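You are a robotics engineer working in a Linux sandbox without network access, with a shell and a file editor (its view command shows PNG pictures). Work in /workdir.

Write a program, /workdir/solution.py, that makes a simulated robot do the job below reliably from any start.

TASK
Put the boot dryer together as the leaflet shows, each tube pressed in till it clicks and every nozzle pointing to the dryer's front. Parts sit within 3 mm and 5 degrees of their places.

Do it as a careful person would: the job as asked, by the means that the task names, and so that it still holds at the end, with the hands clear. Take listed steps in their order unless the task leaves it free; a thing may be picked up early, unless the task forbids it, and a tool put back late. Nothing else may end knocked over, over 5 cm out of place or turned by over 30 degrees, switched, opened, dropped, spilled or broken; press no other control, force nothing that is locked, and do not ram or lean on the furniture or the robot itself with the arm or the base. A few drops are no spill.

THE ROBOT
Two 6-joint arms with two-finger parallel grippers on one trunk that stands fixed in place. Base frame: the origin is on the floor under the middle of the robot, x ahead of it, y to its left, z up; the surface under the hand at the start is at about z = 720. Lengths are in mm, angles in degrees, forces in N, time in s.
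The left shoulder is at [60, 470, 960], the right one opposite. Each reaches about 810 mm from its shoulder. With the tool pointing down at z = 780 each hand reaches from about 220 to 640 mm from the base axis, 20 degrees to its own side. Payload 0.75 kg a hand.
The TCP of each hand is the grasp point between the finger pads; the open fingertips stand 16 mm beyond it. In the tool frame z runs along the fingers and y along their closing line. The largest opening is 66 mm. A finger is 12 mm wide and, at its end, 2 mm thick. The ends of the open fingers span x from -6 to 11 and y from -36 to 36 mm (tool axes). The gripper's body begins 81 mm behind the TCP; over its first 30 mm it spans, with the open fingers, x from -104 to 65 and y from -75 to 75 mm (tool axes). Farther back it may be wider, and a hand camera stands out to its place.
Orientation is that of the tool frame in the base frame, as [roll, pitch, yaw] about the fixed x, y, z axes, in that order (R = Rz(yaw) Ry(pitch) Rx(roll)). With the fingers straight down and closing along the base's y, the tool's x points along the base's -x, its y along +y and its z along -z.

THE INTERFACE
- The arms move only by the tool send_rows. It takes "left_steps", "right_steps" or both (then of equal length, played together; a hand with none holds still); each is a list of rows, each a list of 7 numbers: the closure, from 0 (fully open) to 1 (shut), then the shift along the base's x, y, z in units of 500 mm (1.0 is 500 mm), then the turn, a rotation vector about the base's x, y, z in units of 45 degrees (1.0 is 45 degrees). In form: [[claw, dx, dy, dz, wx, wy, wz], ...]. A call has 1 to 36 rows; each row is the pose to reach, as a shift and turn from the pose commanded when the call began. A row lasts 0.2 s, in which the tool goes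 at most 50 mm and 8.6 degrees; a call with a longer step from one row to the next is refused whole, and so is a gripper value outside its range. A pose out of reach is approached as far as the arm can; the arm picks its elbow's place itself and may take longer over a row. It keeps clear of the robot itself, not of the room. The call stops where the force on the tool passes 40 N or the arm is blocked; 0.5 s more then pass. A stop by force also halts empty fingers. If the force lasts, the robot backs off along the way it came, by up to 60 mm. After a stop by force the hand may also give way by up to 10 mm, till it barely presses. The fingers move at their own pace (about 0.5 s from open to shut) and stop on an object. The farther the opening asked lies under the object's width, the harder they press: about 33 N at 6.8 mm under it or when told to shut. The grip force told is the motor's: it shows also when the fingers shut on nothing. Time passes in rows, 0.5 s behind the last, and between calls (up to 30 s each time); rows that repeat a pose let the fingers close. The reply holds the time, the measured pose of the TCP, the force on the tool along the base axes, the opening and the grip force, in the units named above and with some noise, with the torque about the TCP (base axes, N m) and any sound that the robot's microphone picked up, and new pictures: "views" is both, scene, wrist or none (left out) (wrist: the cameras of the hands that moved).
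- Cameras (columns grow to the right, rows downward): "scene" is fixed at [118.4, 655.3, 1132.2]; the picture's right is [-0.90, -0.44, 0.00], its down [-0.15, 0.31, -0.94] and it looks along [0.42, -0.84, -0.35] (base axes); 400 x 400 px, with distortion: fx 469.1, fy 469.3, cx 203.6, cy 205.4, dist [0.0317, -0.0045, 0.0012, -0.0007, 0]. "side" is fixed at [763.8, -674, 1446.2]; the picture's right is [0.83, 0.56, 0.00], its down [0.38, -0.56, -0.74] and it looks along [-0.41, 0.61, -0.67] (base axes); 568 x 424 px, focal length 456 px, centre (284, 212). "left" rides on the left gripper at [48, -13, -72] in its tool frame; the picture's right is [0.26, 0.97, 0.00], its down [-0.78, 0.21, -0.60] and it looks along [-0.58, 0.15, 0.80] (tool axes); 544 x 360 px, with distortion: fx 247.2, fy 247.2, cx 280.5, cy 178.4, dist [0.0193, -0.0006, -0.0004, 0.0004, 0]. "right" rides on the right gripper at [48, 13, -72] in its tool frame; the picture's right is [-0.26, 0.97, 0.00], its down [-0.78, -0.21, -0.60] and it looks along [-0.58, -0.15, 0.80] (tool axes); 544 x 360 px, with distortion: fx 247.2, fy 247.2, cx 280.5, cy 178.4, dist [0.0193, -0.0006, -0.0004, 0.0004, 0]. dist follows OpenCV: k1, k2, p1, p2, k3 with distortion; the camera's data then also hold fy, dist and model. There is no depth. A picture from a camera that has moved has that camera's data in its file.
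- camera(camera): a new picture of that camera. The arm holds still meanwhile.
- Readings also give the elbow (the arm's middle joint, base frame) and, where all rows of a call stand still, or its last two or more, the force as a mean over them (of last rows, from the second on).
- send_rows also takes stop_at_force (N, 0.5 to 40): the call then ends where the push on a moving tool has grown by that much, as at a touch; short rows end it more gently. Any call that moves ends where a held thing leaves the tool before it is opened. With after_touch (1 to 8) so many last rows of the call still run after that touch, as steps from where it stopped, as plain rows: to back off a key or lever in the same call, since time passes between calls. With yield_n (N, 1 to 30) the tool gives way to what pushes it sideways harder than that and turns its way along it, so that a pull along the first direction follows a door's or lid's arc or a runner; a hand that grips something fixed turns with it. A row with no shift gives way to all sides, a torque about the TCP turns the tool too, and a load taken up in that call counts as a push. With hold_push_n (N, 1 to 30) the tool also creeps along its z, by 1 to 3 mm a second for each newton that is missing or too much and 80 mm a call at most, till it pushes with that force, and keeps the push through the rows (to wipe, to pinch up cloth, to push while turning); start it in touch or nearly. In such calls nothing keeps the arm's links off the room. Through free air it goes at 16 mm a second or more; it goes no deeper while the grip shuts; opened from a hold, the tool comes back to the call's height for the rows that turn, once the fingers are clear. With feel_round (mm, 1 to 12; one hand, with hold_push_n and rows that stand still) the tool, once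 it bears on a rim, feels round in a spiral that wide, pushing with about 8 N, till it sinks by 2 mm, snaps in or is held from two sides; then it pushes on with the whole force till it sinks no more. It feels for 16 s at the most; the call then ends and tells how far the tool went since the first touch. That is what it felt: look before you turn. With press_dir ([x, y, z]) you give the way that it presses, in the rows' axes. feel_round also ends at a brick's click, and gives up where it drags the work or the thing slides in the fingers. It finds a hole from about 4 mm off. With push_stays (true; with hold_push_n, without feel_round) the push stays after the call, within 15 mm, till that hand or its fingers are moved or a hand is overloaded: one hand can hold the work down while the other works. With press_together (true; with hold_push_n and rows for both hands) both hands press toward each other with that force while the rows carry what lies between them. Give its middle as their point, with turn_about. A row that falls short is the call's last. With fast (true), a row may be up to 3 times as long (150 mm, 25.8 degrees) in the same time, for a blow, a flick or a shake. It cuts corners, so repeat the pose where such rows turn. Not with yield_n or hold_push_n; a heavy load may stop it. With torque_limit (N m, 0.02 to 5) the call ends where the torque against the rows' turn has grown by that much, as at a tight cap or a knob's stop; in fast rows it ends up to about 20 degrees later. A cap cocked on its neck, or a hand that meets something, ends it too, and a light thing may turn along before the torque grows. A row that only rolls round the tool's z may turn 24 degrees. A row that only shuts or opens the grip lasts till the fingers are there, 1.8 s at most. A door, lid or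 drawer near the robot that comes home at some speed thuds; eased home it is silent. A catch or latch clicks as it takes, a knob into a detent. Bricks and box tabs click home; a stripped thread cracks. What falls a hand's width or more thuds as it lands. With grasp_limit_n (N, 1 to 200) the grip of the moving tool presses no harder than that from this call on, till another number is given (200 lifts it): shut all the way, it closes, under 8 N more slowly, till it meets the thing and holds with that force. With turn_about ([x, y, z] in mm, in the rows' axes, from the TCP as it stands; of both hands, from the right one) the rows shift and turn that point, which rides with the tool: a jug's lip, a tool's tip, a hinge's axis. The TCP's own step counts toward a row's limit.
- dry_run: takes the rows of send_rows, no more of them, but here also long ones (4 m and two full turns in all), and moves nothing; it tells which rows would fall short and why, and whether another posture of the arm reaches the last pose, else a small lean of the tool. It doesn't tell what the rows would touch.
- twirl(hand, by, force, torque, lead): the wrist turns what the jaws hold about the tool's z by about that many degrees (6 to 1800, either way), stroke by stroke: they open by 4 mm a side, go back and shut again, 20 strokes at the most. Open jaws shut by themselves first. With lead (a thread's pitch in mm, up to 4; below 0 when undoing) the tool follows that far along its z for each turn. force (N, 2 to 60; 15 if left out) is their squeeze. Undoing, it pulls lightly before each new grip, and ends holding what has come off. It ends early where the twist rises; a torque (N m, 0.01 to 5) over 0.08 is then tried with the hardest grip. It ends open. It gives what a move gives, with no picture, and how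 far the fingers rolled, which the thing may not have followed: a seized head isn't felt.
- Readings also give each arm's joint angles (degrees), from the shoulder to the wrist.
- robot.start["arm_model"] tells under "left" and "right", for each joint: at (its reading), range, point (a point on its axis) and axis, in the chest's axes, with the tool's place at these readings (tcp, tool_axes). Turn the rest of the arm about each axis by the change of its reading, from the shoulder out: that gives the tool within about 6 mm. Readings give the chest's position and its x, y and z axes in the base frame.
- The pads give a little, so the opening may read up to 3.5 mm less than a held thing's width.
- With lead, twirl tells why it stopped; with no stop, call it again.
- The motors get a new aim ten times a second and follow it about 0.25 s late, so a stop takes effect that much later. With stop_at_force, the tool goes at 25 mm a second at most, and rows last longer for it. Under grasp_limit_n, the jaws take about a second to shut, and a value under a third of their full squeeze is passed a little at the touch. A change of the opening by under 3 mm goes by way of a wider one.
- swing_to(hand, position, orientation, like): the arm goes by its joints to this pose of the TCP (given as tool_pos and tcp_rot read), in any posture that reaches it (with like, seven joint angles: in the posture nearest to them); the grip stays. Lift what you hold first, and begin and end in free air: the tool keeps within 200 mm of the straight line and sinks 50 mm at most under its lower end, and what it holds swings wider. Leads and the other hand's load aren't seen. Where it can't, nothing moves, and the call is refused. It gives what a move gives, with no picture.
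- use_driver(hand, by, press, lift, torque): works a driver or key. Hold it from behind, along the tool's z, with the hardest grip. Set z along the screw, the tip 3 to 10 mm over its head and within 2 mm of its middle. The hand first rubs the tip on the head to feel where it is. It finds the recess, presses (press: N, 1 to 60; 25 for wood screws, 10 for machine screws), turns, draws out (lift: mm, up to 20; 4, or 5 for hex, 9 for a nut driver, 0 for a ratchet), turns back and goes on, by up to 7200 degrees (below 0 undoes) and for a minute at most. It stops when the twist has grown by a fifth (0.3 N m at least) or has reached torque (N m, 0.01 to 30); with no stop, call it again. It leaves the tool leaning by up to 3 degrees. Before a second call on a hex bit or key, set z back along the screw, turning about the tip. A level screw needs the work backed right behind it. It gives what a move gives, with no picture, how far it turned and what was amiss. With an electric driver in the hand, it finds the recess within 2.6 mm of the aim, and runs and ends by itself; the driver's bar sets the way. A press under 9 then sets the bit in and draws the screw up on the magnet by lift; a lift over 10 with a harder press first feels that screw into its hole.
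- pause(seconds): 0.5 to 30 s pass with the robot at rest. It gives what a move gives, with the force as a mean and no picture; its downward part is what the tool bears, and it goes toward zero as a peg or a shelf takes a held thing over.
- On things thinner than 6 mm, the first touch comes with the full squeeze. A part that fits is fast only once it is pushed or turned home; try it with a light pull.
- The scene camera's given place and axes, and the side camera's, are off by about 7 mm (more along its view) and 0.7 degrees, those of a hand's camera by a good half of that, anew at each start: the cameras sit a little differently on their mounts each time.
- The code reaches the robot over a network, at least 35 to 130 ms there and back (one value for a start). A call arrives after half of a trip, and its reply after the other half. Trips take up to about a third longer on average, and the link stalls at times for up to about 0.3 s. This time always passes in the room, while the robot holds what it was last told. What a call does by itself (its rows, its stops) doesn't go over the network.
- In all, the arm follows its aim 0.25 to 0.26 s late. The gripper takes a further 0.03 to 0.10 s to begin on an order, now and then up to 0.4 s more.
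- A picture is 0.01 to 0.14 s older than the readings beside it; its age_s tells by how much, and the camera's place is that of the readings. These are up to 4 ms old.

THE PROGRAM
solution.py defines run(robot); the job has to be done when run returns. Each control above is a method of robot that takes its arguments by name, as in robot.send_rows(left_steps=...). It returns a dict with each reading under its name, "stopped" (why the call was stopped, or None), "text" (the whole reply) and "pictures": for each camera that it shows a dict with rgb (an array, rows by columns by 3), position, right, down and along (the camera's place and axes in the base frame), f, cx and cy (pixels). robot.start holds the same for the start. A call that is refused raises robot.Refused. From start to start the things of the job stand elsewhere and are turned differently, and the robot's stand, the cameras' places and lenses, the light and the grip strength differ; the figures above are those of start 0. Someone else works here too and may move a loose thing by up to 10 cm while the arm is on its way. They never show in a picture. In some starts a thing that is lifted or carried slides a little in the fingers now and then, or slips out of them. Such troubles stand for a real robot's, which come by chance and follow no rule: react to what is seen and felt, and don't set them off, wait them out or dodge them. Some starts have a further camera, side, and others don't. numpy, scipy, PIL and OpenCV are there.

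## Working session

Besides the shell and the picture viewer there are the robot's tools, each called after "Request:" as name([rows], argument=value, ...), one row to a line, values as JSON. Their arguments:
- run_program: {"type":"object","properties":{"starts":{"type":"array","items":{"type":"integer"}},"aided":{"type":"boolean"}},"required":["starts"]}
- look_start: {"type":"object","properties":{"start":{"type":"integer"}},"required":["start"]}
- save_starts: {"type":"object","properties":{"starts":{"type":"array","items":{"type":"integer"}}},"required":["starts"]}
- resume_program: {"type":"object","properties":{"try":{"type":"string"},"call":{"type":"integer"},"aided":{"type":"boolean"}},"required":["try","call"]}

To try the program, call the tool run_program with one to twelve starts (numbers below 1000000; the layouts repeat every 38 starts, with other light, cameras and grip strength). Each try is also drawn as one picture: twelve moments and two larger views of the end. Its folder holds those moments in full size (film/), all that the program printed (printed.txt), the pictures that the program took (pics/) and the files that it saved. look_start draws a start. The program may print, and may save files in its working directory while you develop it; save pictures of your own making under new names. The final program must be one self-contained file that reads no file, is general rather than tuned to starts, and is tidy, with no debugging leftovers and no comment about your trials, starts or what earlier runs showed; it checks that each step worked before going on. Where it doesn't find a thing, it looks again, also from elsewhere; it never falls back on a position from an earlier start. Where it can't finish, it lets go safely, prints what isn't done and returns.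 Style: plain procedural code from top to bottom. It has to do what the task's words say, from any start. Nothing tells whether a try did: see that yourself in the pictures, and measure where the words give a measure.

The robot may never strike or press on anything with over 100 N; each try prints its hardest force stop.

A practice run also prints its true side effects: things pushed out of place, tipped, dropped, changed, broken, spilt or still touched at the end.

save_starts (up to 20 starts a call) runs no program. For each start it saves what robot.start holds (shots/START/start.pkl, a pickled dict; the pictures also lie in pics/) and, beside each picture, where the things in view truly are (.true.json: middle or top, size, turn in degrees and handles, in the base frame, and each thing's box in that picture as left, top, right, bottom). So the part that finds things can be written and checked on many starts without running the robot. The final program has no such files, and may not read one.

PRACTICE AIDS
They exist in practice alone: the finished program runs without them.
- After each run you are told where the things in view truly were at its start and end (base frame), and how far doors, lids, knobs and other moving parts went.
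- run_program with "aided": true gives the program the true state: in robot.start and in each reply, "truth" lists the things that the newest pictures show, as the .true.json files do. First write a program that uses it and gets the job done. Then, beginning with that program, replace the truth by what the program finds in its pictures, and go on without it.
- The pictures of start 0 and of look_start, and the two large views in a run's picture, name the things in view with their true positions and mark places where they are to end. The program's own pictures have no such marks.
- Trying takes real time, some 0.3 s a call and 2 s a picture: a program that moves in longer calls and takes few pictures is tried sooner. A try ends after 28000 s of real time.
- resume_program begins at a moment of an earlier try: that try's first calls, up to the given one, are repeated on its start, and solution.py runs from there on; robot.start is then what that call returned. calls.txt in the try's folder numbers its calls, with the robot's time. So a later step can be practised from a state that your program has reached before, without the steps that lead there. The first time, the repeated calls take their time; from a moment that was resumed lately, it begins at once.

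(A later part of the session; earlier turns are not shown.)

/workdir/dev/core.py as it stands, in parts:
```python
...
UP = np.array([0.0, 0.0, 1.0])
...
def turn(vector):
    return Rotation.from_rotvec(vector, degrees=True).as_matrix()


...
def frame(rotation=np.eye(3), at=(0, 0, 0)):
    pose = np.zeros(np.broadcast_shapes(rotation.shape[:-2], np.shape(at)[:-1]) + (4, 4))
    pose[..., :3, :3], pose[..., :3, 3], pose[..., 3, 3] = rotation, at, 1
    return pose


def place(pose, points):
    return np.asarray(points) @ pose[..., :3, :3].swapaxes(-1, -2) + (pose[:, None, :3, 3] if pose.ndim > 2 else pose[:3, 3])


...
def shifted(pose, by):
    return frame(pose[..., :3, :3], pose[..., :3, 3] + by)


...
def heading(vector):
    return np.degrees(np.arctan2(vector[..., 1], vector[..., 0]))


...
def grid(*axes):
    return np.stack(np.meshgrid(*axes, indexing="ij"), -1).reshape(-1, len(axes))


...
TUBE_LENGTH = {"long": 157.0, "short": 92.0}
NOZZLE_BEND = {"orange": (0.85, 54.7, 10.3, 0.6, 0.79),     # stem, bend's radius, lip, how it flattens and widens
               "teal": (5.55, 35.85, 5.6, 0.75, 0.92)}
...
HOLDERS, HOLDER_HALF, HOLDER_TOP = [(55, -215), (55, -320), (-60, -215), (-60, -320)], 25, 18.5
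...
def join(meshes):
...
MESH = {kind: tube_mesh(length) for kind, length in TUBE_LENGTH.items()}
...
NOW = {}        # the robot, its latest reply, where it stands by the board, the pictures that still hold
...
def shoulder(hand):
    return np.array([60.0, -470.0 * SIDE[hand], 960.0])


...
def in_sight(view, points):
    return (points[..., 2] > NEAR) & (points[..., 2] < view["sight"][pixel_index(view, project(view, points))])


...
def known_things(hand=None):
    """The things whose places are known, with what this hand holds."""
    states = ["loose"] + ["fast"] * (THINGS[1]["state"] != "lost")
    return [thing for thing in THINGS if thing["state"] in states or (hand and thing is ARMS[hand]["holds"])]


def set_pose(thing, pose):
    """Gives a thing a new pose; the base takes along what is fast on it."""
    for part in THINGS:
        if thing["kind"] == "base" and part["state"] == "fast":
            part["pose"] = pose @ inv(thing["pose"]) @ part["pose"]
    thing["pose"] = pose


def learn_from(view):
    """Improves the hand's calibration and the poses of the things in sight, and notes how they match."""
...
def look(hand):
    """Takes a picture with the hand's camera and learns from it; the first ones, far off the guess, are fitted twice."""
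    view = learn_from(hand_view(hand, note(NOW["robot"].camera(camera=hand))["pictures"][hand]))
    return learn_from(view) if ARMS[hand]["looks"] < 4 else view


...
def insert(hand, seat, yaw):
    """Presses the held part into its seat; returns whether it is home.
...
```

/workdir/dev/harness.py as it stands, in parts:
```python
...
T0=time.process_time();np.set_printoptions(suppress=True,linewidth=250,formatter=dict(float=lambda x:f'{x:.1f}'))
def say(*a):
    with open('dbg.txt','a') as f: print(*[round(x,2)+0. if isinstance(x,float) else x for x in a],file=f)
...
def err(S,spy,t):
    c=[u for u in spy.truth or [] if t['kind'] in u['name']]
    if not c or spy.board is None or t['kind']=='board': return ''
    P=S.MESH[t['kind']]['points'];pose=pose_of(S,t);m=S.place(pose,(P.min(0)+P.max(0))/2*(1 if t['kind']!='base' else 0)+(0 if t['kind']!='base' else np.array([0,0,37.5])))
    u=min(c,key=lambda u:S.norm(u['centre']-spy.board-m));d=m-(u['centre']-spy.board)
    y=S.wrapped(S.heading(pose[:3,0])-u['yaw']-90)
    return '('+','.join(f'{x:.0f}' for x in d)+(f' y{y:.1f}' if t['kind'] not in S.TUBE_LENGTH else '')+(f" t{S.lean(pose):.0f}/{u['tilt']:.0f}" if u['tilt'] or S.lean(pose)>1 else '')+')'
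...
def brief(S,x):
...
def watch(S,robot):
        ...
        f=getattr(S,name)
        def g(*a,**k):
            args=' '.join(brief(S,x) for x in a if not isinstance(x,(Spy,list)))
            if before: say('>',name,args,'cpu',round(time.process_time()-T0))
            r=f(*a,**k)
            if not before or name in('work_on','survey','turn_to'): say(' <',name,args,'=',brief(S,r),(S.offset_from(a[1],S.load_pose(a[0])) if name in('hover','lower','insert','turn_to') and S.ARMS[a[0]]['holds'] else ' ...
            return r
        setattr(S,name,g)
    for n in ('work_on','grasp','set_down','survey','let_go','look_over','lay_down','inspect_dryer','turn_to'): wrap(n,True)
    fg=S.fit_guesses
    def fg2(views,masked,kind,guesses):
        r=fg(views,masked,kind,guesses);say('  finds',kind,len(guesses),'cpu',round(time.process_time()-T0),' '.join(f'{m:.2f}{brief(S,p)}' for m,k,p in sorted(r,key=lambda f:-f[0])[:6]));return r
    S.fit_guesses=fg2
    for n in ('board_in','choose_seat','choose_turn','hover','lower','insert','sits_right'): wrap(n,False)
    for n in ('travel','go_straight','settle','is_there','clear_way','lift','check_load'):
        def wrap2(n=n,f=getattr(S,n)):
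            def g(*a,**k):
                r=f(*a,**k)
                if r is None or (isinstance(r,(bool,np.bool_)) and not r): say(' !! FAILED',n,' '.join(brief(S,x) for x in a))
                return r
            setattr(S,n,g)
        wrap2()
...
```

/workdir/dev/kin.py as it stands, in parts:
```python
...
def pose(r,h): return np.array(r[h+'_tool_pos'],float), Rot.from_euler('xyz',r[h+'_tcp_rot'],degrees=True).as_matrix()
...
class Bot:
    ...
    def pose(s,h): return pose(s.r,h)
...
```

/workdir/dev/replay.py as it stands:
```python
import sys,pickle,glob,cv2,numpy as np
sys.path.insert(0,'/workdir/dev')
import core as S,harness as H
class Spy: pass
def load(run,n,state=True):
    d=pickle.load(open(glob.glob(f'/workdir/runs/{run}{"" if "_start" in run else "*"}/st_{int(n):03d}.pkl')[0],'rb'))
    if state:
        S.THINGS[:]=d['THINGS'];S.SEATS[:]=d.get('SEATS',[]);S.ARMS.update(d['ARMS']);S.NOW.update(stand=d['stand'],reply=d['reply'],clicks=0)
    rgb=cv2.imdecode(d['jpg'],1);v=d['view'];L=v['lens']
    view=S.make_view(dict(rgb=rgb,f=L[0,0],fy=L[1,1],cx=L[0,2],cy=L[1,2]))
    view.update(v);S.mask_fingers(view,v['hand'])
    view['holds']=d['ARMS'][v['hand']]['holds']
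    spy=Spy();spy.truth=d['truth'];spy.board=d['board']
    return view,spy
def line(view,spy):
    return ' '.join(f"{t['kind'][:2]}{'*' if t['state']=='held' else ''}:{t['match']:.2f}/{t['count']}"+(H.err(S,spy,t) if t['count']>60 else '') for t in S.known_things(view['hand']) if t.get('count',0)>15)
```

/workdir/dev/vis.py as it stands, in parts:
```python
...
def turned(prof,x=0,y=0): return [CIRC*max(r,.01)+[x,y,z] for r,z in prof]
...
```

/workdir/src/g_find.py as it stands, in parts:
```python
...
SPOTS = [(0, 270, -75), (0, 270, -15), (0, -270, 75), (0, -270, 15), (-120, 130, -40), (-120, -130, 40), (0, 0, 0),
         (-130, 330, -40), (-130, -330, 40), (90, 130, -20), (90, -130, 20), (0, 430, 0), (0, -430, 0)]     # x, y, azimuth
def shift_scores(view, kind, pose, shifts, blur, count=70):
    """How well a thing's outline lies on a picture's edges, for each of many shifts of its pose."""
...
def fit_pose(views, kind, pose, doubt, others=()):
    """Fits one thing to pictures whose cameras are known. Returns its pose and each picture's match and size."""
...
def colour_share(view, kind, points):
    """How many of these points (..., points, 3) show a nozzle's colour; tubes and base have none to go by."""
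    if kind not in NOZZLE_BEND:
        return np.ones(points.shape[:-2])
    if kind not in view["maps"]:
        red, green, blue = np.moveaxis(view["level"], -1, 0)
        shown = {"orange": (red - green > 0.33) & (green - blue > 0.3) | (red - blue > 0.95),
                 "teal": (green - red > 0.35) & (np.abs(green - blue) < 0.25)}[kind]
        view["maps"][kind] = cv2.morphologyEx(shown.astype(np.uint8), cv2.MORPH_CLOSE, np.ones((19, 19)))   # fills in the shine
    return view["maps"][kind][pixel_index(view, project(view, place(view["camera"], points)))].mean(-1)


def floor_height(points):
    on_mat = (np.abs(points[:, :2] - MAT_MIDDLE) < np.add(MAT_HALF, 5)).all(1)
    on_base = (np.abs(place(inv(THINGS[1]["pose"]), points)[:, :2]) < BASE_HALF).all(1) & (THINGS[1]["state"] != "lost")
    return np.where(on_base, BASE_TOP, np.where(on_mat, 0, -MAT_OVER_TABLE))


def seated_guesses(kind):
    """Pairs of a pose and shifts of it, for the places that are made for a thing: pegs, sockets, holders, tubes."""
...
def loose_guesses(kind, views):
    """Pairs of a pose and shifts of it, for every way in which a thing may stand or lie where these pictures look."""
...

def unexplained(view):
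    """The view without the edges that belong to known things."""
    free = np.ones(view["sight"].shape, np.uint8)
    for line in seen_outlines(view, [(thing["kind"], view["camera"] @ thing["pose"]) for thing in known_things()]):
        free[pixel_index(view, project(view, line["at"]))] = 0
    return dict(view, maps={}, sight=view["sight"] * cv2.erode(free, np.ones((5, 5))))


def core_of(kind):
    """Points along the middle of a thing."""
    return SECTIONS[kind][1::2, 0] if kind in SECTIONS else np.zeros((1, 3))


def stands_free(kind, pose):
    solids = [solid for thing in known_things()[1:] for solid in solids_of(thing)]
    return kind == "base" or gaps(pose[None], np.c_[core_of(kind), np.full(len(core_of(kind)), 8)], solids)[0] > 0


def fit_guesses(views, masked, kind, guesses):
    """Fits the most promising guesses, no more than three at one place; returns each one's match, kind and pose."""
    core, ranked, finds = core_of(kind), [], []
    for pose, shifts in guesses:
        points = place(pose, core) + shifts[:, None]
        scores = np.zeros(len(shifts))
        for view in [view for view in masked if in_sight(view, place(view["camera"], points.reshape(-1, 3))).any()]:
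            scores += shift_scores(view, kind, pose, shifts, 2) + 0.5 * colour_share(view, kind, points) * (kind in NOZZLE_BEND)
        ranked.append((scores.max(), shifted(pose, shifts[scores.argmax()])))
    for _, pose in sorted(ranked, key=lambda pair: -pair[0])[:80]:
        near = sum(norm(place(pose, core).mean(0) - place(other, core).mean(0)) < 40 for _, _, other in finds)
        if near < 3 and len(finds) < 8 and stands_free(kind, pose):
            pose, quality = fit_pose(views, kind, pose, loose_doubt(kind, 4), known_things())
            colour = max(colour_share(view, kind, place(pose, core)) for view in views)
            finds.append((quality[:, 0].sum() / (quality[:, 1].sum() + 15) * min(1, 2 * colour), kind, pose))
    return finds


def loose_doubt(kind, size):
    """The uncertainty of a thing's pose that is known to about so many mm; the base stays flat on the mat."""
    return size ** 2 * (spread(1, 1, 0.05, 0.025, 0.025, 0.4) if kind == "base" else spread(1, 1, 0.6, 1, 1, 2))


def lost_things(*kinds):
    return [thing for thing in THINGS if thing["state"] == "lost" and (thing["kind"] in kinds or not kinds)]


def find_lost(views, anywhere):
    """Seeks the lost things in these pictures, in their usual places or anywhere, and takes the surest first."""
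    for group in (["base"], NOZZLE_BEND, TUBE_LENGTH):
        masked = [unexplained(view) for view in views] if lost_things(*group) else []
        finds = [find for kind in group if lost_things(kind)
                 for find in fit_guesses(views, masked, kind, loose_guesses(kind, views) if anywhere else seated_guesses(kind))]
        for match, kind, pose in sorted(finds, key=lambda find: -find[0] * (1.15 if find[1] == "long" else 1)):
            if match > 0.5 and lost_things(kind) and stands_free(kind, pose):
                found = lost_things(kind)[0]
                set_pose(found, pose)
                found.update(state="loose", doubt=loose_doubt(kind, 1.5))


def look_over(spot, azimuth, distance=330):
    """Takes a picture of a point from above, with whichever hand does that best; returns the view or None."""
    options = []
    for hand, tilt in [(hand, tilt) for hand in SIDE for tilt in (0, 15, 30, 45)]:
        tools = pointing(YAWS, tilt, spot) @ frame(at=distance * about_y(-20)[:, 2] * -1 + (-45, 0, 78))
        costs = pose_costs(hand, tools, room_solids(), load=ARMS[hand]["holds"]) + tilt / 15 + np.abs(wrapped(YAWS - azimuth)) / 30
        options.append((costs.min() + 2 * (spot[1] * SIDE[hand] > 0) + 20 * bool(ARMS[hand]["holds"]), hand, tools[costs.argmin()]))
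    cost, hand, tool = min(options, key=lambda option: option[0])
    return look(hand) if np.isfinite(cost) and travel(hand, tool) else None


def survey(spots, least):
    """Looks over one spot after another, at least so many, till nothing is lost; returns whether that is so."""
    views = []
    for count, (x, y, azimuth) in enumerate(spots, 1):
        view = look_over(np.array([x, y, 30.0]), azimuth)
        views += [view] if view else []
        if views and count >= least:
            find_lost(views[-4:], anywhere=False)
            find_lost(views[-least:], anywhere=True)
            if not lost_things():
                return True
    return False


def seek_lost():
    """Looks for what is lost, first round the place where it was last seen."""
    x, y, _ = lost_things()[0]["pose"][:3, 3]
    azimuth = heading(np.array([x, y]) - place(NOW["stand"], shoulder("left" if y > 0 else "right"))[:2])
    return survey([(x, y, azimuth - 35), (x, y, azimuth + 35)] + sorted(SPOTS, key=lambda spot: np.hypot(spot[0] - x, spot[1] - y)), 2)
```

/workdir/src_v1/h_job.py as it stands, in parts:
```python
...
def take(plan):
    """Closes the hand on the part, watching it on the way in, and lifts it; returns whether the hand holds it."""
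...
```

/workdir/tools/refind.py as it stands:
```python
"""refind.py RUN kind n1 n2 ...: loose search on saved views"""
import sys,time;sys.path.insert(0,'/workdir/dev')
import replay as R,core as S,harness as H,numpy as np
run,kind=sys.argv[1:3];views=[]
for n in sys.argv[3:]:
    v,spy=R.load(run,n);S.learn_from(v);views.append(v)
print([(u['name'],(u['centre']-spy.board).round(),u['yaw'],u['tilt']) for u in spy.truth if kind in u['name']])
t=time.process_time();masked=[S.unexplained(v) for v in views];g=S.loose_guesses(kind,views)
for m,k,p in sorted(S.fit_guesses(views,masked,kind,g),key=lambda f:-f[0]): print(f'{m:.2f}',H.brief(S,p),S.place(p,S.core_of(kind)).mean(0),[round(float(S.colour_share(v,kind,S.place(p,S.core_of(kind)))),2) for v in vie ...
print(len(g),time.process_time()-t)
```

View /workdir/v/o.jpg

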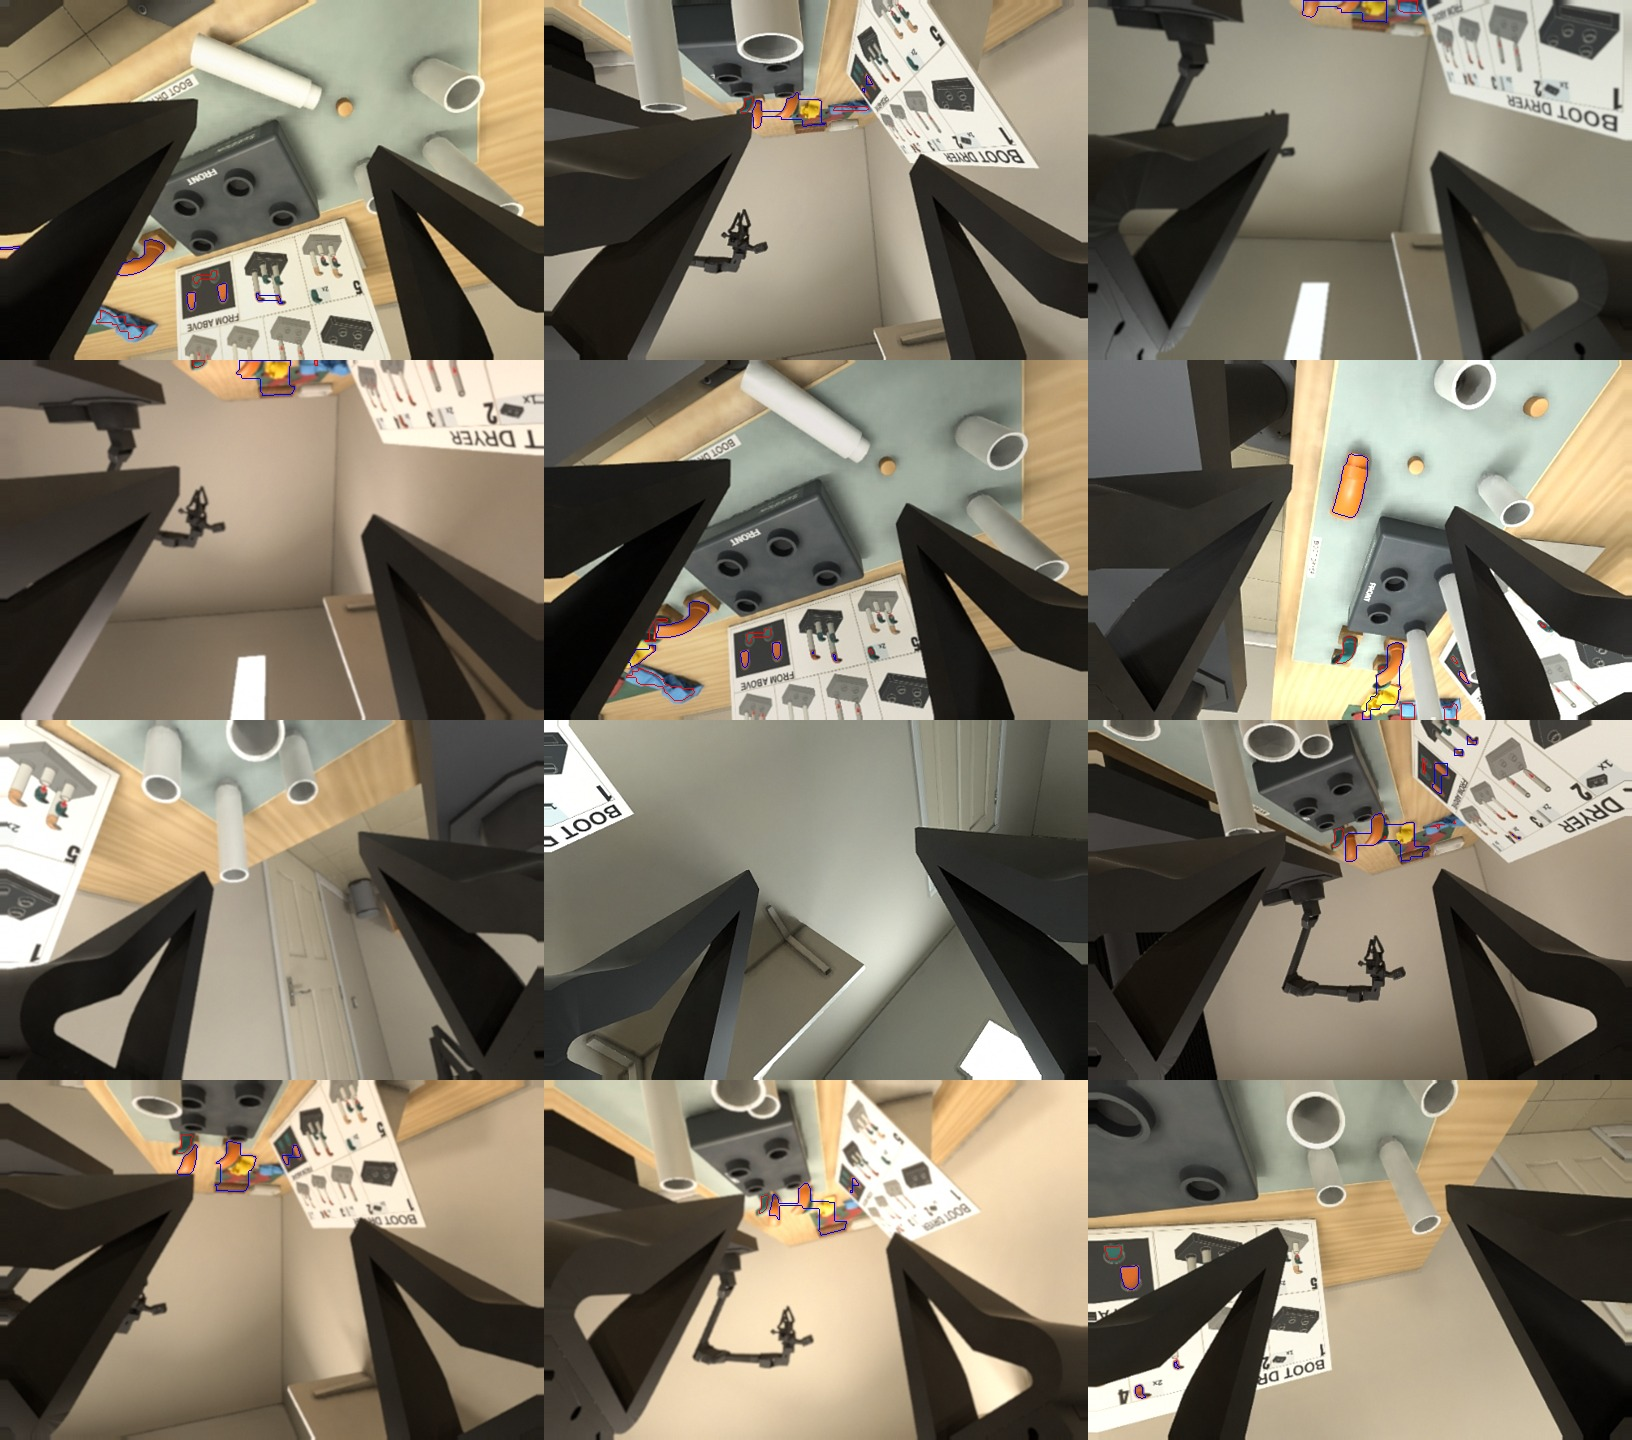

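```bash
cd /workdir; python3 - <<'E'
def sub(p,a,b):
    s=open(p).read();assert s.count(a)==1,(p,a,s.count(a));open(p,'w').write(s.replace(a,b))
sub('src/g_find.py',''' | (red - blue > 0.95),''',''',''')
sub('src/g_find.py','''def unexplained(view):''','''def propped_guesses(kind, poses, count, tumble, shift):
    """Pairs of a pose and shifts of it, round these poses: turned about the thing's middle by some degrees and shifted."""
    middle, shifts = core_of(kind).mean(0), grid(*[np.linspace(-shift, shift, 7)] * 3)
    turns = Rotation.random(count, 0).as_rotvec(degrees=True) * tumble / 180
    return [(poses[k % len(poses)] @ frame(turn(vector), middle) @ frame(at=-middle), shifts) for k, vector in enumerate(turns)]


def unexplained(view):''')
sub('src/g_find.py','''def fit_guesses(views, masked, kind, guesses):
    """Fits the most promising guesses, no more than three at one place; returns each one's match, kind and pose."""''','''def fit_guesses(views, masked, kind, guesses, alike=3):
    """Fits the most promising guesses, no more than so many at one place; returns each one's match, kind and pose."""''')
sub('src/g_find.py','''if near < 3 and''','''if near < alike and''')
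E
sh dev/build.sh; cat >> tools/refind.py <<'E'
def show(f):
    for m,k,p in sorted(f,key=lambda f:-f[0])[:4]: print(f'  {m:.2f}',H.brief(S,p),S.place(p,S.core_of(kind)).mean(0))
    print(time.process_time()-t)
f=S.fit_guesses(views,masked,kind,g);best=max(f,key=lambda f:f[0])
f=S.fit_guesses(views,masked,kind,S.propped_guesses(kind,[best[2]],1200,180,18),8);show(f)
f=S.fit_guesses(views,masked,kind,S.propped_guesses(kind,[x[2] for x in f],400,20,6),8);show(f)
E
python3 tools/refind.py 017_start44 teal 344 347; python3 tools/refind.py 017_start44 teal 347 350;python3 tools/refind.py 017_start54 orange 129 132
```

```text
[('teal nozzle', array([50.0, -314.0, 42.0]), -138.0, 0), ('teal nozzle', array([-104.0, -194.0, 28.0]), -96.0, 96)]
0.34 [-55.6 -204.9 17.6]y19t71 [-105.2 -194.0 25.9] [1.0, 1.0]
0.34 [-55.7 -198.2 17.0]y2t71 [-106.3 -194.1 25.4] [1.0, 1.0]
0.31 [-139.9 -193.4 18.9]y164t71 [-89.1 -194.3 27.2] [1.0, 1.0]
0.23 [-124.3 -200.1 0.3]y-93t4 [-125.0 -194.7 51.4] [1.0, 0.67]
0.15 [-70.2 -189.1 -0.0]y45t1 [-75.2 -194.7 50.9] [1.0, 1.0]
480 4.946928623
  0.55 [-64.9 -198.3 37.3]y165t96 [-114.1 -192.8 23.4]
  0.39 [-58.5 -203.6 7.3]y21t61 [-106.0 -194.1 24.8]
  0.38 [-86.7 -195.9 -37.0]y-6t21 [-112.6 -193.5 7.4]
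  0.33 [-135.7 -190.7 -0.6]y-172t33 [-101.3 -192.8 37.6]
28.327544644000003
  0.56 [-65.0 -198.1 37.7]y174t96 [-114.2 -192.8 23.6]
  0.56 [-64.8 -198.1 36.8]y161t96 [-114.1 -192.8 23.1]
  0.38 [-95.2 -194.8 -49.9]y-4t12 [-114.0 -193.3 -2.0]
  0.37 [-95.1 -189.9 -50.5]y-2t12 [-113.8 -192.3 -2.6]
35.899990663
[('teal nozzle', array([50.0, -314.0, 42.0]), -138.0, 0), ('teal nozzle', array([-104.0, -194.0, 28.0]), -96.0, 96)]
0.42 [-120.3 -193.4 -1.8]y96t1 [-119.1 -202.9 48.8] [1.0, 1.0]
0.41 [-119.1 -193.1 -1.8]y96t1 [-118.7 -202.8 48.7] [1.0, 1.0]
0.36 [205.9 -51.0 14.4]y138t86 [178.6 -94.6 15.6] [0.5, 0.33]
0.28 [-122.3 -194.0 -1.3]y116t3 [-115.7 -201.9 49.1] [1.0, 0.67]
0.13 [169.6 -104.1 -11.9]y29t1 [161.6 -107.3 38.8] [0.67, 0.83]
0.13 [167.3 -98.4 -11.5]y53t3 [160.1 -103.4 39.1] [0.83, 0.83]
672 7.224625421
  0.33 [-123.8 -201.1 -12.7]y100t7 [-120.8 -203.7 38.5]
  0.30 [-124.9 -183.3 -19.3]y85t9 [-119.4 -196.7 30.0]
  0.26 [-123.6 -182.4 -16.0]y102t9 [-116.1 -196.8 32.8]
  0.20 [-131.5 -192.4 -13.5]y-78t27 [-118.1 -201.9 35.2]
32.64719542
  0.39 [-124.2 -178.5 -25.6]y103t10 [-117.1 -193.6 23.0]
  0.38 [-111.5 -175.8 -28.8]y97t11 [-117.0 -192.0 19.7]
  0.36 [-116.1 -178.4 -27.5]y99t8 [-118.8 -193.2 21.7]
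  0.36 [-125.7 -180.9 -26.3]y102t9 [-117.4 -194.2 22.6]
39.687169855
[('orange nozzle', array([41.0, -225.0, 50.0]), -55.0, 0), ('orange nozzle', array([-141.0, 160.0, 18.0]), -2.0, 65)]
0.67 [-139.8 208.7 13.1]y80t66 [-140.2 152.8 23.5] [1.0, 0.83]
0.46 [-143.5 104.9 13.0]y-77t63 [-141.3 160.0 27.0] [1.0, 1.0]
0.45 [-143.1 106.7 14.9]y-76t65 [-141.1 162.3 26.5] [1.0, 1.0]
0.28 [-142.4 193.5 -1.3]y76t8 [-143.7 188.6 55.3] [1.0, 1.0]
0.20 [-141.3 195.6 -1.1]y41t3 [-148.6 188.7 54.9] [0.83, 1.0]
0.18 [-144.2 202.5 -1.4]y77t2 [-147.5 191.7 54.4] [1.0, 1.0]
1056 7.753890106
  0.64 [-141.1 209.1 14.5]y73t67 [-140.4 153.0 24.2]
  0.61 [-140.0 209.0 13.2]y80t67 [-139.9 152.8 22.4]
  0.53 [-138.4 213.6 -5.2]y85t49 [-139.5 163.2 21.3]
  0.47 [-140.6 193.3 -35.5]y78t11 [-140.2 170.7 16.7]
33.479568485
  0.67 [-139.8 208.7 12.9]y80t66 [-140.2 152.7 23.3]
  0.67 [-139.5 208.5 12.3]y80t66 [-140.1 152.6 23.1]
  0.51 [-142.3 214.0 -17.7]y78t32 [-140.7 173.9 22.7]
  0.47 [-136.6 207.0 -27.2]y81t22 [-139.1 173.9 19.1]
41.054499486
```

```bash
cd /workdir; python3 - <<'E'
s=open('src/g_find.py').read()
a=s.index('def propped_guesses');b=s.index('def unexplained')
s=s[:a]+'''def propped_guesses(kind, poses, count, tumble, reach):
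    """Pairs of a pose and shifts of it for a thing that may lean on something, with its lowest point on the floor or a holder.

    They are drawn round the given poses: turned by up to tumble degrees and shifted by up to reach mm.
    """
    middle, steps, guesses = core_of(kind).mean(0), np.linspace(-reach, reach, 11), []
    for k, vector in enumerate(Rotation.random(count, 0).as_rotvec(degrees=True) * tumble / 180):
        pose = poses[k % len(poses)] @ frame(turn(vector), middle) @ frame(at=-middle)
        points, shifts = place(pose, MESH[kind]["points"]), grid(steps, steps, (0, HOLDER_TOP))
        lowest = points[points[:, 2].argmin()]
        guesses.append((pose, shifts + np.outer(floor_height(lowest + shifts) - lowest[2], UP)))
    return guesses


'''+s[b:]
a=s.index('def fit_guesses');b=s.index('def loose_doubt')
s=s[:a]+'''def ranked_poses(masked, kind, guesses, blur=2):
    """Each guess with the shift that suits the pictures best, the most promising first."""
    ranked = []
    for pose, shifts in guesses:
        points, scores = place(pose, core_of(kind)) + shifts[:, None], np.zeros(len(shifts))
        for view in [view for view in masked if in_sight(view, place(view["camera"], points.reshape(-1, 3))).any()]:
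            scores += shift_scores(view, kind, pose, shifts, blur) + 0.5 * colour_share(view, kind, points) * (kind in NOZZLE_BEND)
        ranked.append((scores.max(), shifted(pose, shifts[scores.argmax()])))
    return [pose for _, pose in sorted(ranked, key=lambda pair: -pair[0])]


def fit_poses(views, kind, poses, apart):
    """Fits the first poses, no more than three within so many mm of each other; returns each one's match, kind and pose."""
    core, finds = core_of(kind), []
    for pose in poses[:80]:
        near = sum(norm(place(pose, core).mean(0) - place(other, core).mean(0)) < apart for _, _, other in finds)
        if near < 3 and len(finds) < 8 and stands_free(kind, pose):
            pose, quality = fit_pose(views, kind, pose, loose_doubt(kind, 4), known_things())
            colour = max(colour_share(view, kind, place(pose, core)) for view in views)
            finds.append((quality[:, 0].sum() / (quality[:, 1].sum() + 15) * min(1, 2 * colour), kind, pose))
    return finds


'''+s[b:]
a=s.index('def find_lost');b=s.index('def look_over')
s=s[:a]+'''def take_finds(finds):
    """Takes the good finds for lost things, the surest first."""
    for match, kind, pose in sorted(finds, key=lambda find: -find[0] * (1.15 if find[1] == "long" else 1)):
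        if match > 0.5 and lost_things(kind) and stands_free(kind, pose):
            found = lost_things(kind)[0]
            set_pose(found, pose)
            found.update(state="loose", doubt=loose_doubt(kind, 1.5))


def find_lost(views, anywhere):
    """Seeks the lost things in these pictures, in their usual places or anywhere; returns the finds too weak to take."""
    weak = []
    for group in (["base"], NOZZLE_BEND, TUBE_LENGTH):
        masked, finds = [unexplained(view) for view in views] if lost_things(*group) else [], []
        for kind in [kind for kind in group if lost_things(kind)]:
            guesses = loose_guesses(kind, views) if anywhere else seated_guesses(kind)
            finds += fit_poses(views, kind, ranked_poses(masked, kind, guesses), 40)
        take_finds(finds)
        weak += [(match, kind, pose) for match, kind, pose in finds if match > 0.25 and lost_things(kind) and stands_free(kind, pose)]
    return weak


def find_propped(views, kind, pose):
    """Seeks a part in these pictures near a pose, however it is turned."""
    masked = [unexplained(view) for view in views]
    poses = ranked_poses(masked, kind, propped_guesses(kind, [pose], 1200, 180, 25), 4)
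    poses = ranked_poses(masked, kind, propped_guesses(kind, poses[:30], 750, 22, 10))
    take_finds(fit_poses(views, kind, poses, 3))


'''+s[b:]
a=s.index('def survey');b=s.index('def seek_lost')
s=s[:a]+'''def looks_round(spot, distance):
    """Pictures of a point from two sides."""
    azimuth = heading(spot - place(NOW["stand"], shoulder("left" if spot[1] > 0 else "right")))
    return [view for side in (-45, 45) for view in [look_over(spot, azimuth + side, distance)] if view]


def survey(spots, least, views=()):
    """Looks over one spot after another till nothing is lost, and returns whether that is so.

    Each search goes by so many pictures at least. What may be a lost part gets a closer look.
    """
    views, checked = list(views), []
    for x, y, azimuth in spots:
        if len(views) >= least:
            find_lost(views[-4:], anywhere=False)
            weak = [(match, kind, pose, place(pose, core_of(kind)).mean(0)) for match, kind, pose in find_lost(views[-least:], anywhere=True)]
            weak = [find for find in weak if find[1] != "base" and all(norm(find[3] - middle) > 25 for middle in checked)]
            if weak:
                _, kind, pose, middle = max(weak, key=lambda find: find[0])
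                checked.append(middle)
                find_propped(views[-1:] + looks_round(middle, 270), kind, pose)
            if not lost_things():
                return True
        views += [view for view in [look_over(np.array([x, y, 30.0]), azimuth)] if view]
    return False


def seek_lost():
    """Looks for what is lost, first round the place where it was last seen."""
    x, y, _ = lost_things()[0]["pose"][:3, 3]
    return survey(sorted(SPOTS, key=lambda spot: np.hypot(spot[0] - x, spot[1] - y)), 2, looks_round(np.array([x, y, 30.0]), 330))
'''
open('src/g_find.py','w').write(s)
s=open('dev/harness.py').read()
a=s.index("    fg=S.fit_guesses");b=s.index("    for n in ('board_in'")
s=s[:a]+'''    fg=S.fit_poses
    def fg2(views,kind,poses,apart):
        r=fg(views,kind,poses,apart);say('  finds',kind,len(poses),'cpu',round(time.process_time()-T0),' '.join(f'{m:.2f}{brief(S,p)}' for m,k,p in sorted(r,key=lambda f:-f[0])[:5]));return r
    S.fit_poses=fg2
'''+s[b:]
s=s.replace("'inspect_dryer','turn_to')","'inspect_dryer','turn_to','find_propped')")
open('dev/harness.py','w').write(s)
E
sh dev/build.sh; cat > tools/refind.py <<'E'
"""refind.py RUN kind n1 n2 ...: loose search on saved views"""
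import sys,time;sys.path.insert(0,'/workdir/dev')
import replay as R,core as S,harness as H,numpy as np
run,kind=sys.argv[1:3];views=[]
for n in sys.argv[3:]:
    v,spy=R.load(run,n);S.learn_from(v);views.append(v)
print([(u['name'],(u['centre']-spy.board).round(),u['yaw'],u['tilt']) for u in spy.truth if kind in u['name']])
t=time.process_time()
def show(f):
    for m,k,p in sorted(f,key=lambda f:-f[0])[:5]: print(f'  {m:.2f}',H.brief(S,p),S.place(p,S.core_of(kind)).mean(0),H.err(S,spy,dict(kind=kind,pose=p,state='loose')))
    print(round(time.process_time()-t))
S.take_finds=show
masked=[S.unexplained(v) for v in views]
f=S.fit_poses(views,kind,S.ranked_poses(masked,kind,S.loose_guesses(kind,views)),40);show(f)
S.find_propped(views,kind,max(f,key=lambda f:f[0])[2])
E
python3 tools/refind.py 017_start44 teal 344 347 & python3 tools/refind.py 017_start44 teal 347 350 > /tmp/b; wait; cat /tmp/b;python3 tools/refind.py 017_start54 orange 129 132
```

```text
[('teal nozzle', array([50.0, -314.0, 42.0]), -138.0, 0), ('teal nozzle', array([-104.0, -194.0, 28.0]), -96.0, 96)]
  0.34 [-55.6 -204.9 17.6]y19t71 [-105.2 -194.0 25.9] (9,-2,-5 y25.3 t71/96)
  0.34 [-55.7 -198.2 17.0]y2t71 [-106.3 -194.1 25.4] (8,-1,-6 y8.5 t71/96)
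  0.31 [-139.9 -193.4 18.9]y164t71 [-89.1 -194.3 27.2] (5,-0,-4 y169.7 t71/96)
  0.23 [-124.3 -200.1 0.3]y-93t4 [-125.0 -194.7 51.4] (-21,-1,13 y-86.5 t4/96)
  0.15 [-70.2 -189.1 -0.0]y45t1 [-75.2 -194.7 50.9] (29,-0,12 y50.9 t1/96)
5
  0.56 [-65.0 -198.6 38.2]y158t96 [-114.1 -192.8 24.0] (0,-0,-3 y164.0 t96/96)
  0.56 [-65.1 -199.0 38.1]y146t96 [-114.1 -192.7 24.0] (-0,-0,-3 y152.1 t96/96)
  0.56 [-65.0 -198.6 37.9]y145t96 [-114.1 -192.8 23.9] (0,-0,-3 y151.2 t96/96)
  0.56 [-65.2 -198.3 38.8]y178t97 [-114.3 -193.0 24.4] (-0,-0,-2 y-175.9 t97/96)
  0.55 [-65.4 -199.2 40.0]y152t97 [-114.2 -192.8 25.2] (-0,-0,-1 y157.5 t97/96)
33
[('teal nozzle', array([50.0, -314.0, 42.0]), -138.0, 0), ('teal nozzle', array([-104.0, -194.0, 28.0]), -96.0, 96)]
  0.42 [-120.3 -193.4 -1.8]y96t1 [-119.1 -202.9 48.8] (-15,-8,10 y102.3 t1/96)
  0.41 [-119.1 -193.1 -1.8]y96t1 [-118.7 -202.8 48.7] (-15,-8,10 y101.5 t1/96)
  0.36 [205.9 -51.0 14.4]y138t86 [178.6 -94.6 15.6] (135,228,-27 y-174.3 t86/0)
  0.28 [-122.3 -194.0 -1.3]y116t3 [-115.7 -201.9 49.1] (-13,-7,10 y122.2 t3/96)
  0.13 [169.6 -104.1 -11.9]y29t1 [161.6 -107.3 38.8] (112,207,-14 y77.0 t1/0)
7
  0.44 [-119.6 -192.3 -1.9]y96t2 [-118.8 -202.5 48.5] (-15,-7,10 y102.1 t2/96)
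  0.41 [-122.6 -194.6 -1.1]y97t2 [-119.7 -203.5 49.5] (-16,-9,11 y102.6 t2/96)
  0.41 [-116.0 -193.8 -1.0]y97t4 [-118.2 -203.2 49.5] (-14,-8,11 y102.7 t4/96)
  0.41 [-113.0 -191.4 -0.5]y96t7 [-117.6 -202.5 49.5] (-13,-7,11 y102.4 t7/96)
  0.40 [-123.4 -193.1 -0.6]y95t4 [-119.5 -203.0 49.7] (-16,-8,11 y100.7 t4/96)
35
[('orange nozzle', array([41.0, -225.0, 50.0]), -55.0, 0), ('orange nozzle', array([-141.0, 160.0, 18.0]), -2.0, 65)]
  0.67 [-139.8 208.7 13.1]y80t66 [-140.2 152.8 23.5] (0,-2,-1 y-8.4 t66/65)
  0.46 [-143.5 104.9 13.0]y-77t63 [-141.3 160.0 27.0] (-1,-5,3 y-164.6 t63/65)
  0.45 [-143.1 106.7 14.9]y-76t65 [-141.1 162.3 26.5] (-1,-3,2 y-164.5 t65/65)
  0.28 [-142.4 193.5 -1.3]y76t8 [-143.7 188.6 55.3] (-4,24,31 y-12.2 t8/65)
  0.20 [-141.3 195.6 -1.1]y41t3 [-148.6 188.7 54.9] (-11,26,30 y-47.0 t3/65)
8
  0.67 [-139.2 208.6 12.6]y82t66 [-140.2 152.7 23.3] (1,-2,-1 y-5.9 t66/65)
  0.65 [-139.9 209.3 15.3]y83t67 [-140.5 153.2 25.0] (0,-1,1 y-5.2 t67/65)
  0.65 [-140.9 209.4 15.6]y77t67 [-140.5 153.2 25.0] (-0,-1,1 y-11.0 t67/65)
  0.64 [-140.2 209.2 15.2]y82t67 [-140.5 153.1 24.9] (0,-1,1 y-5.8 t67/65)
  0.63 [-141.3 209.5 16.2]y73t67 [-140.7 153.4 25.4] (-0,-1,1 y-15.3 t67/65)
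35
```

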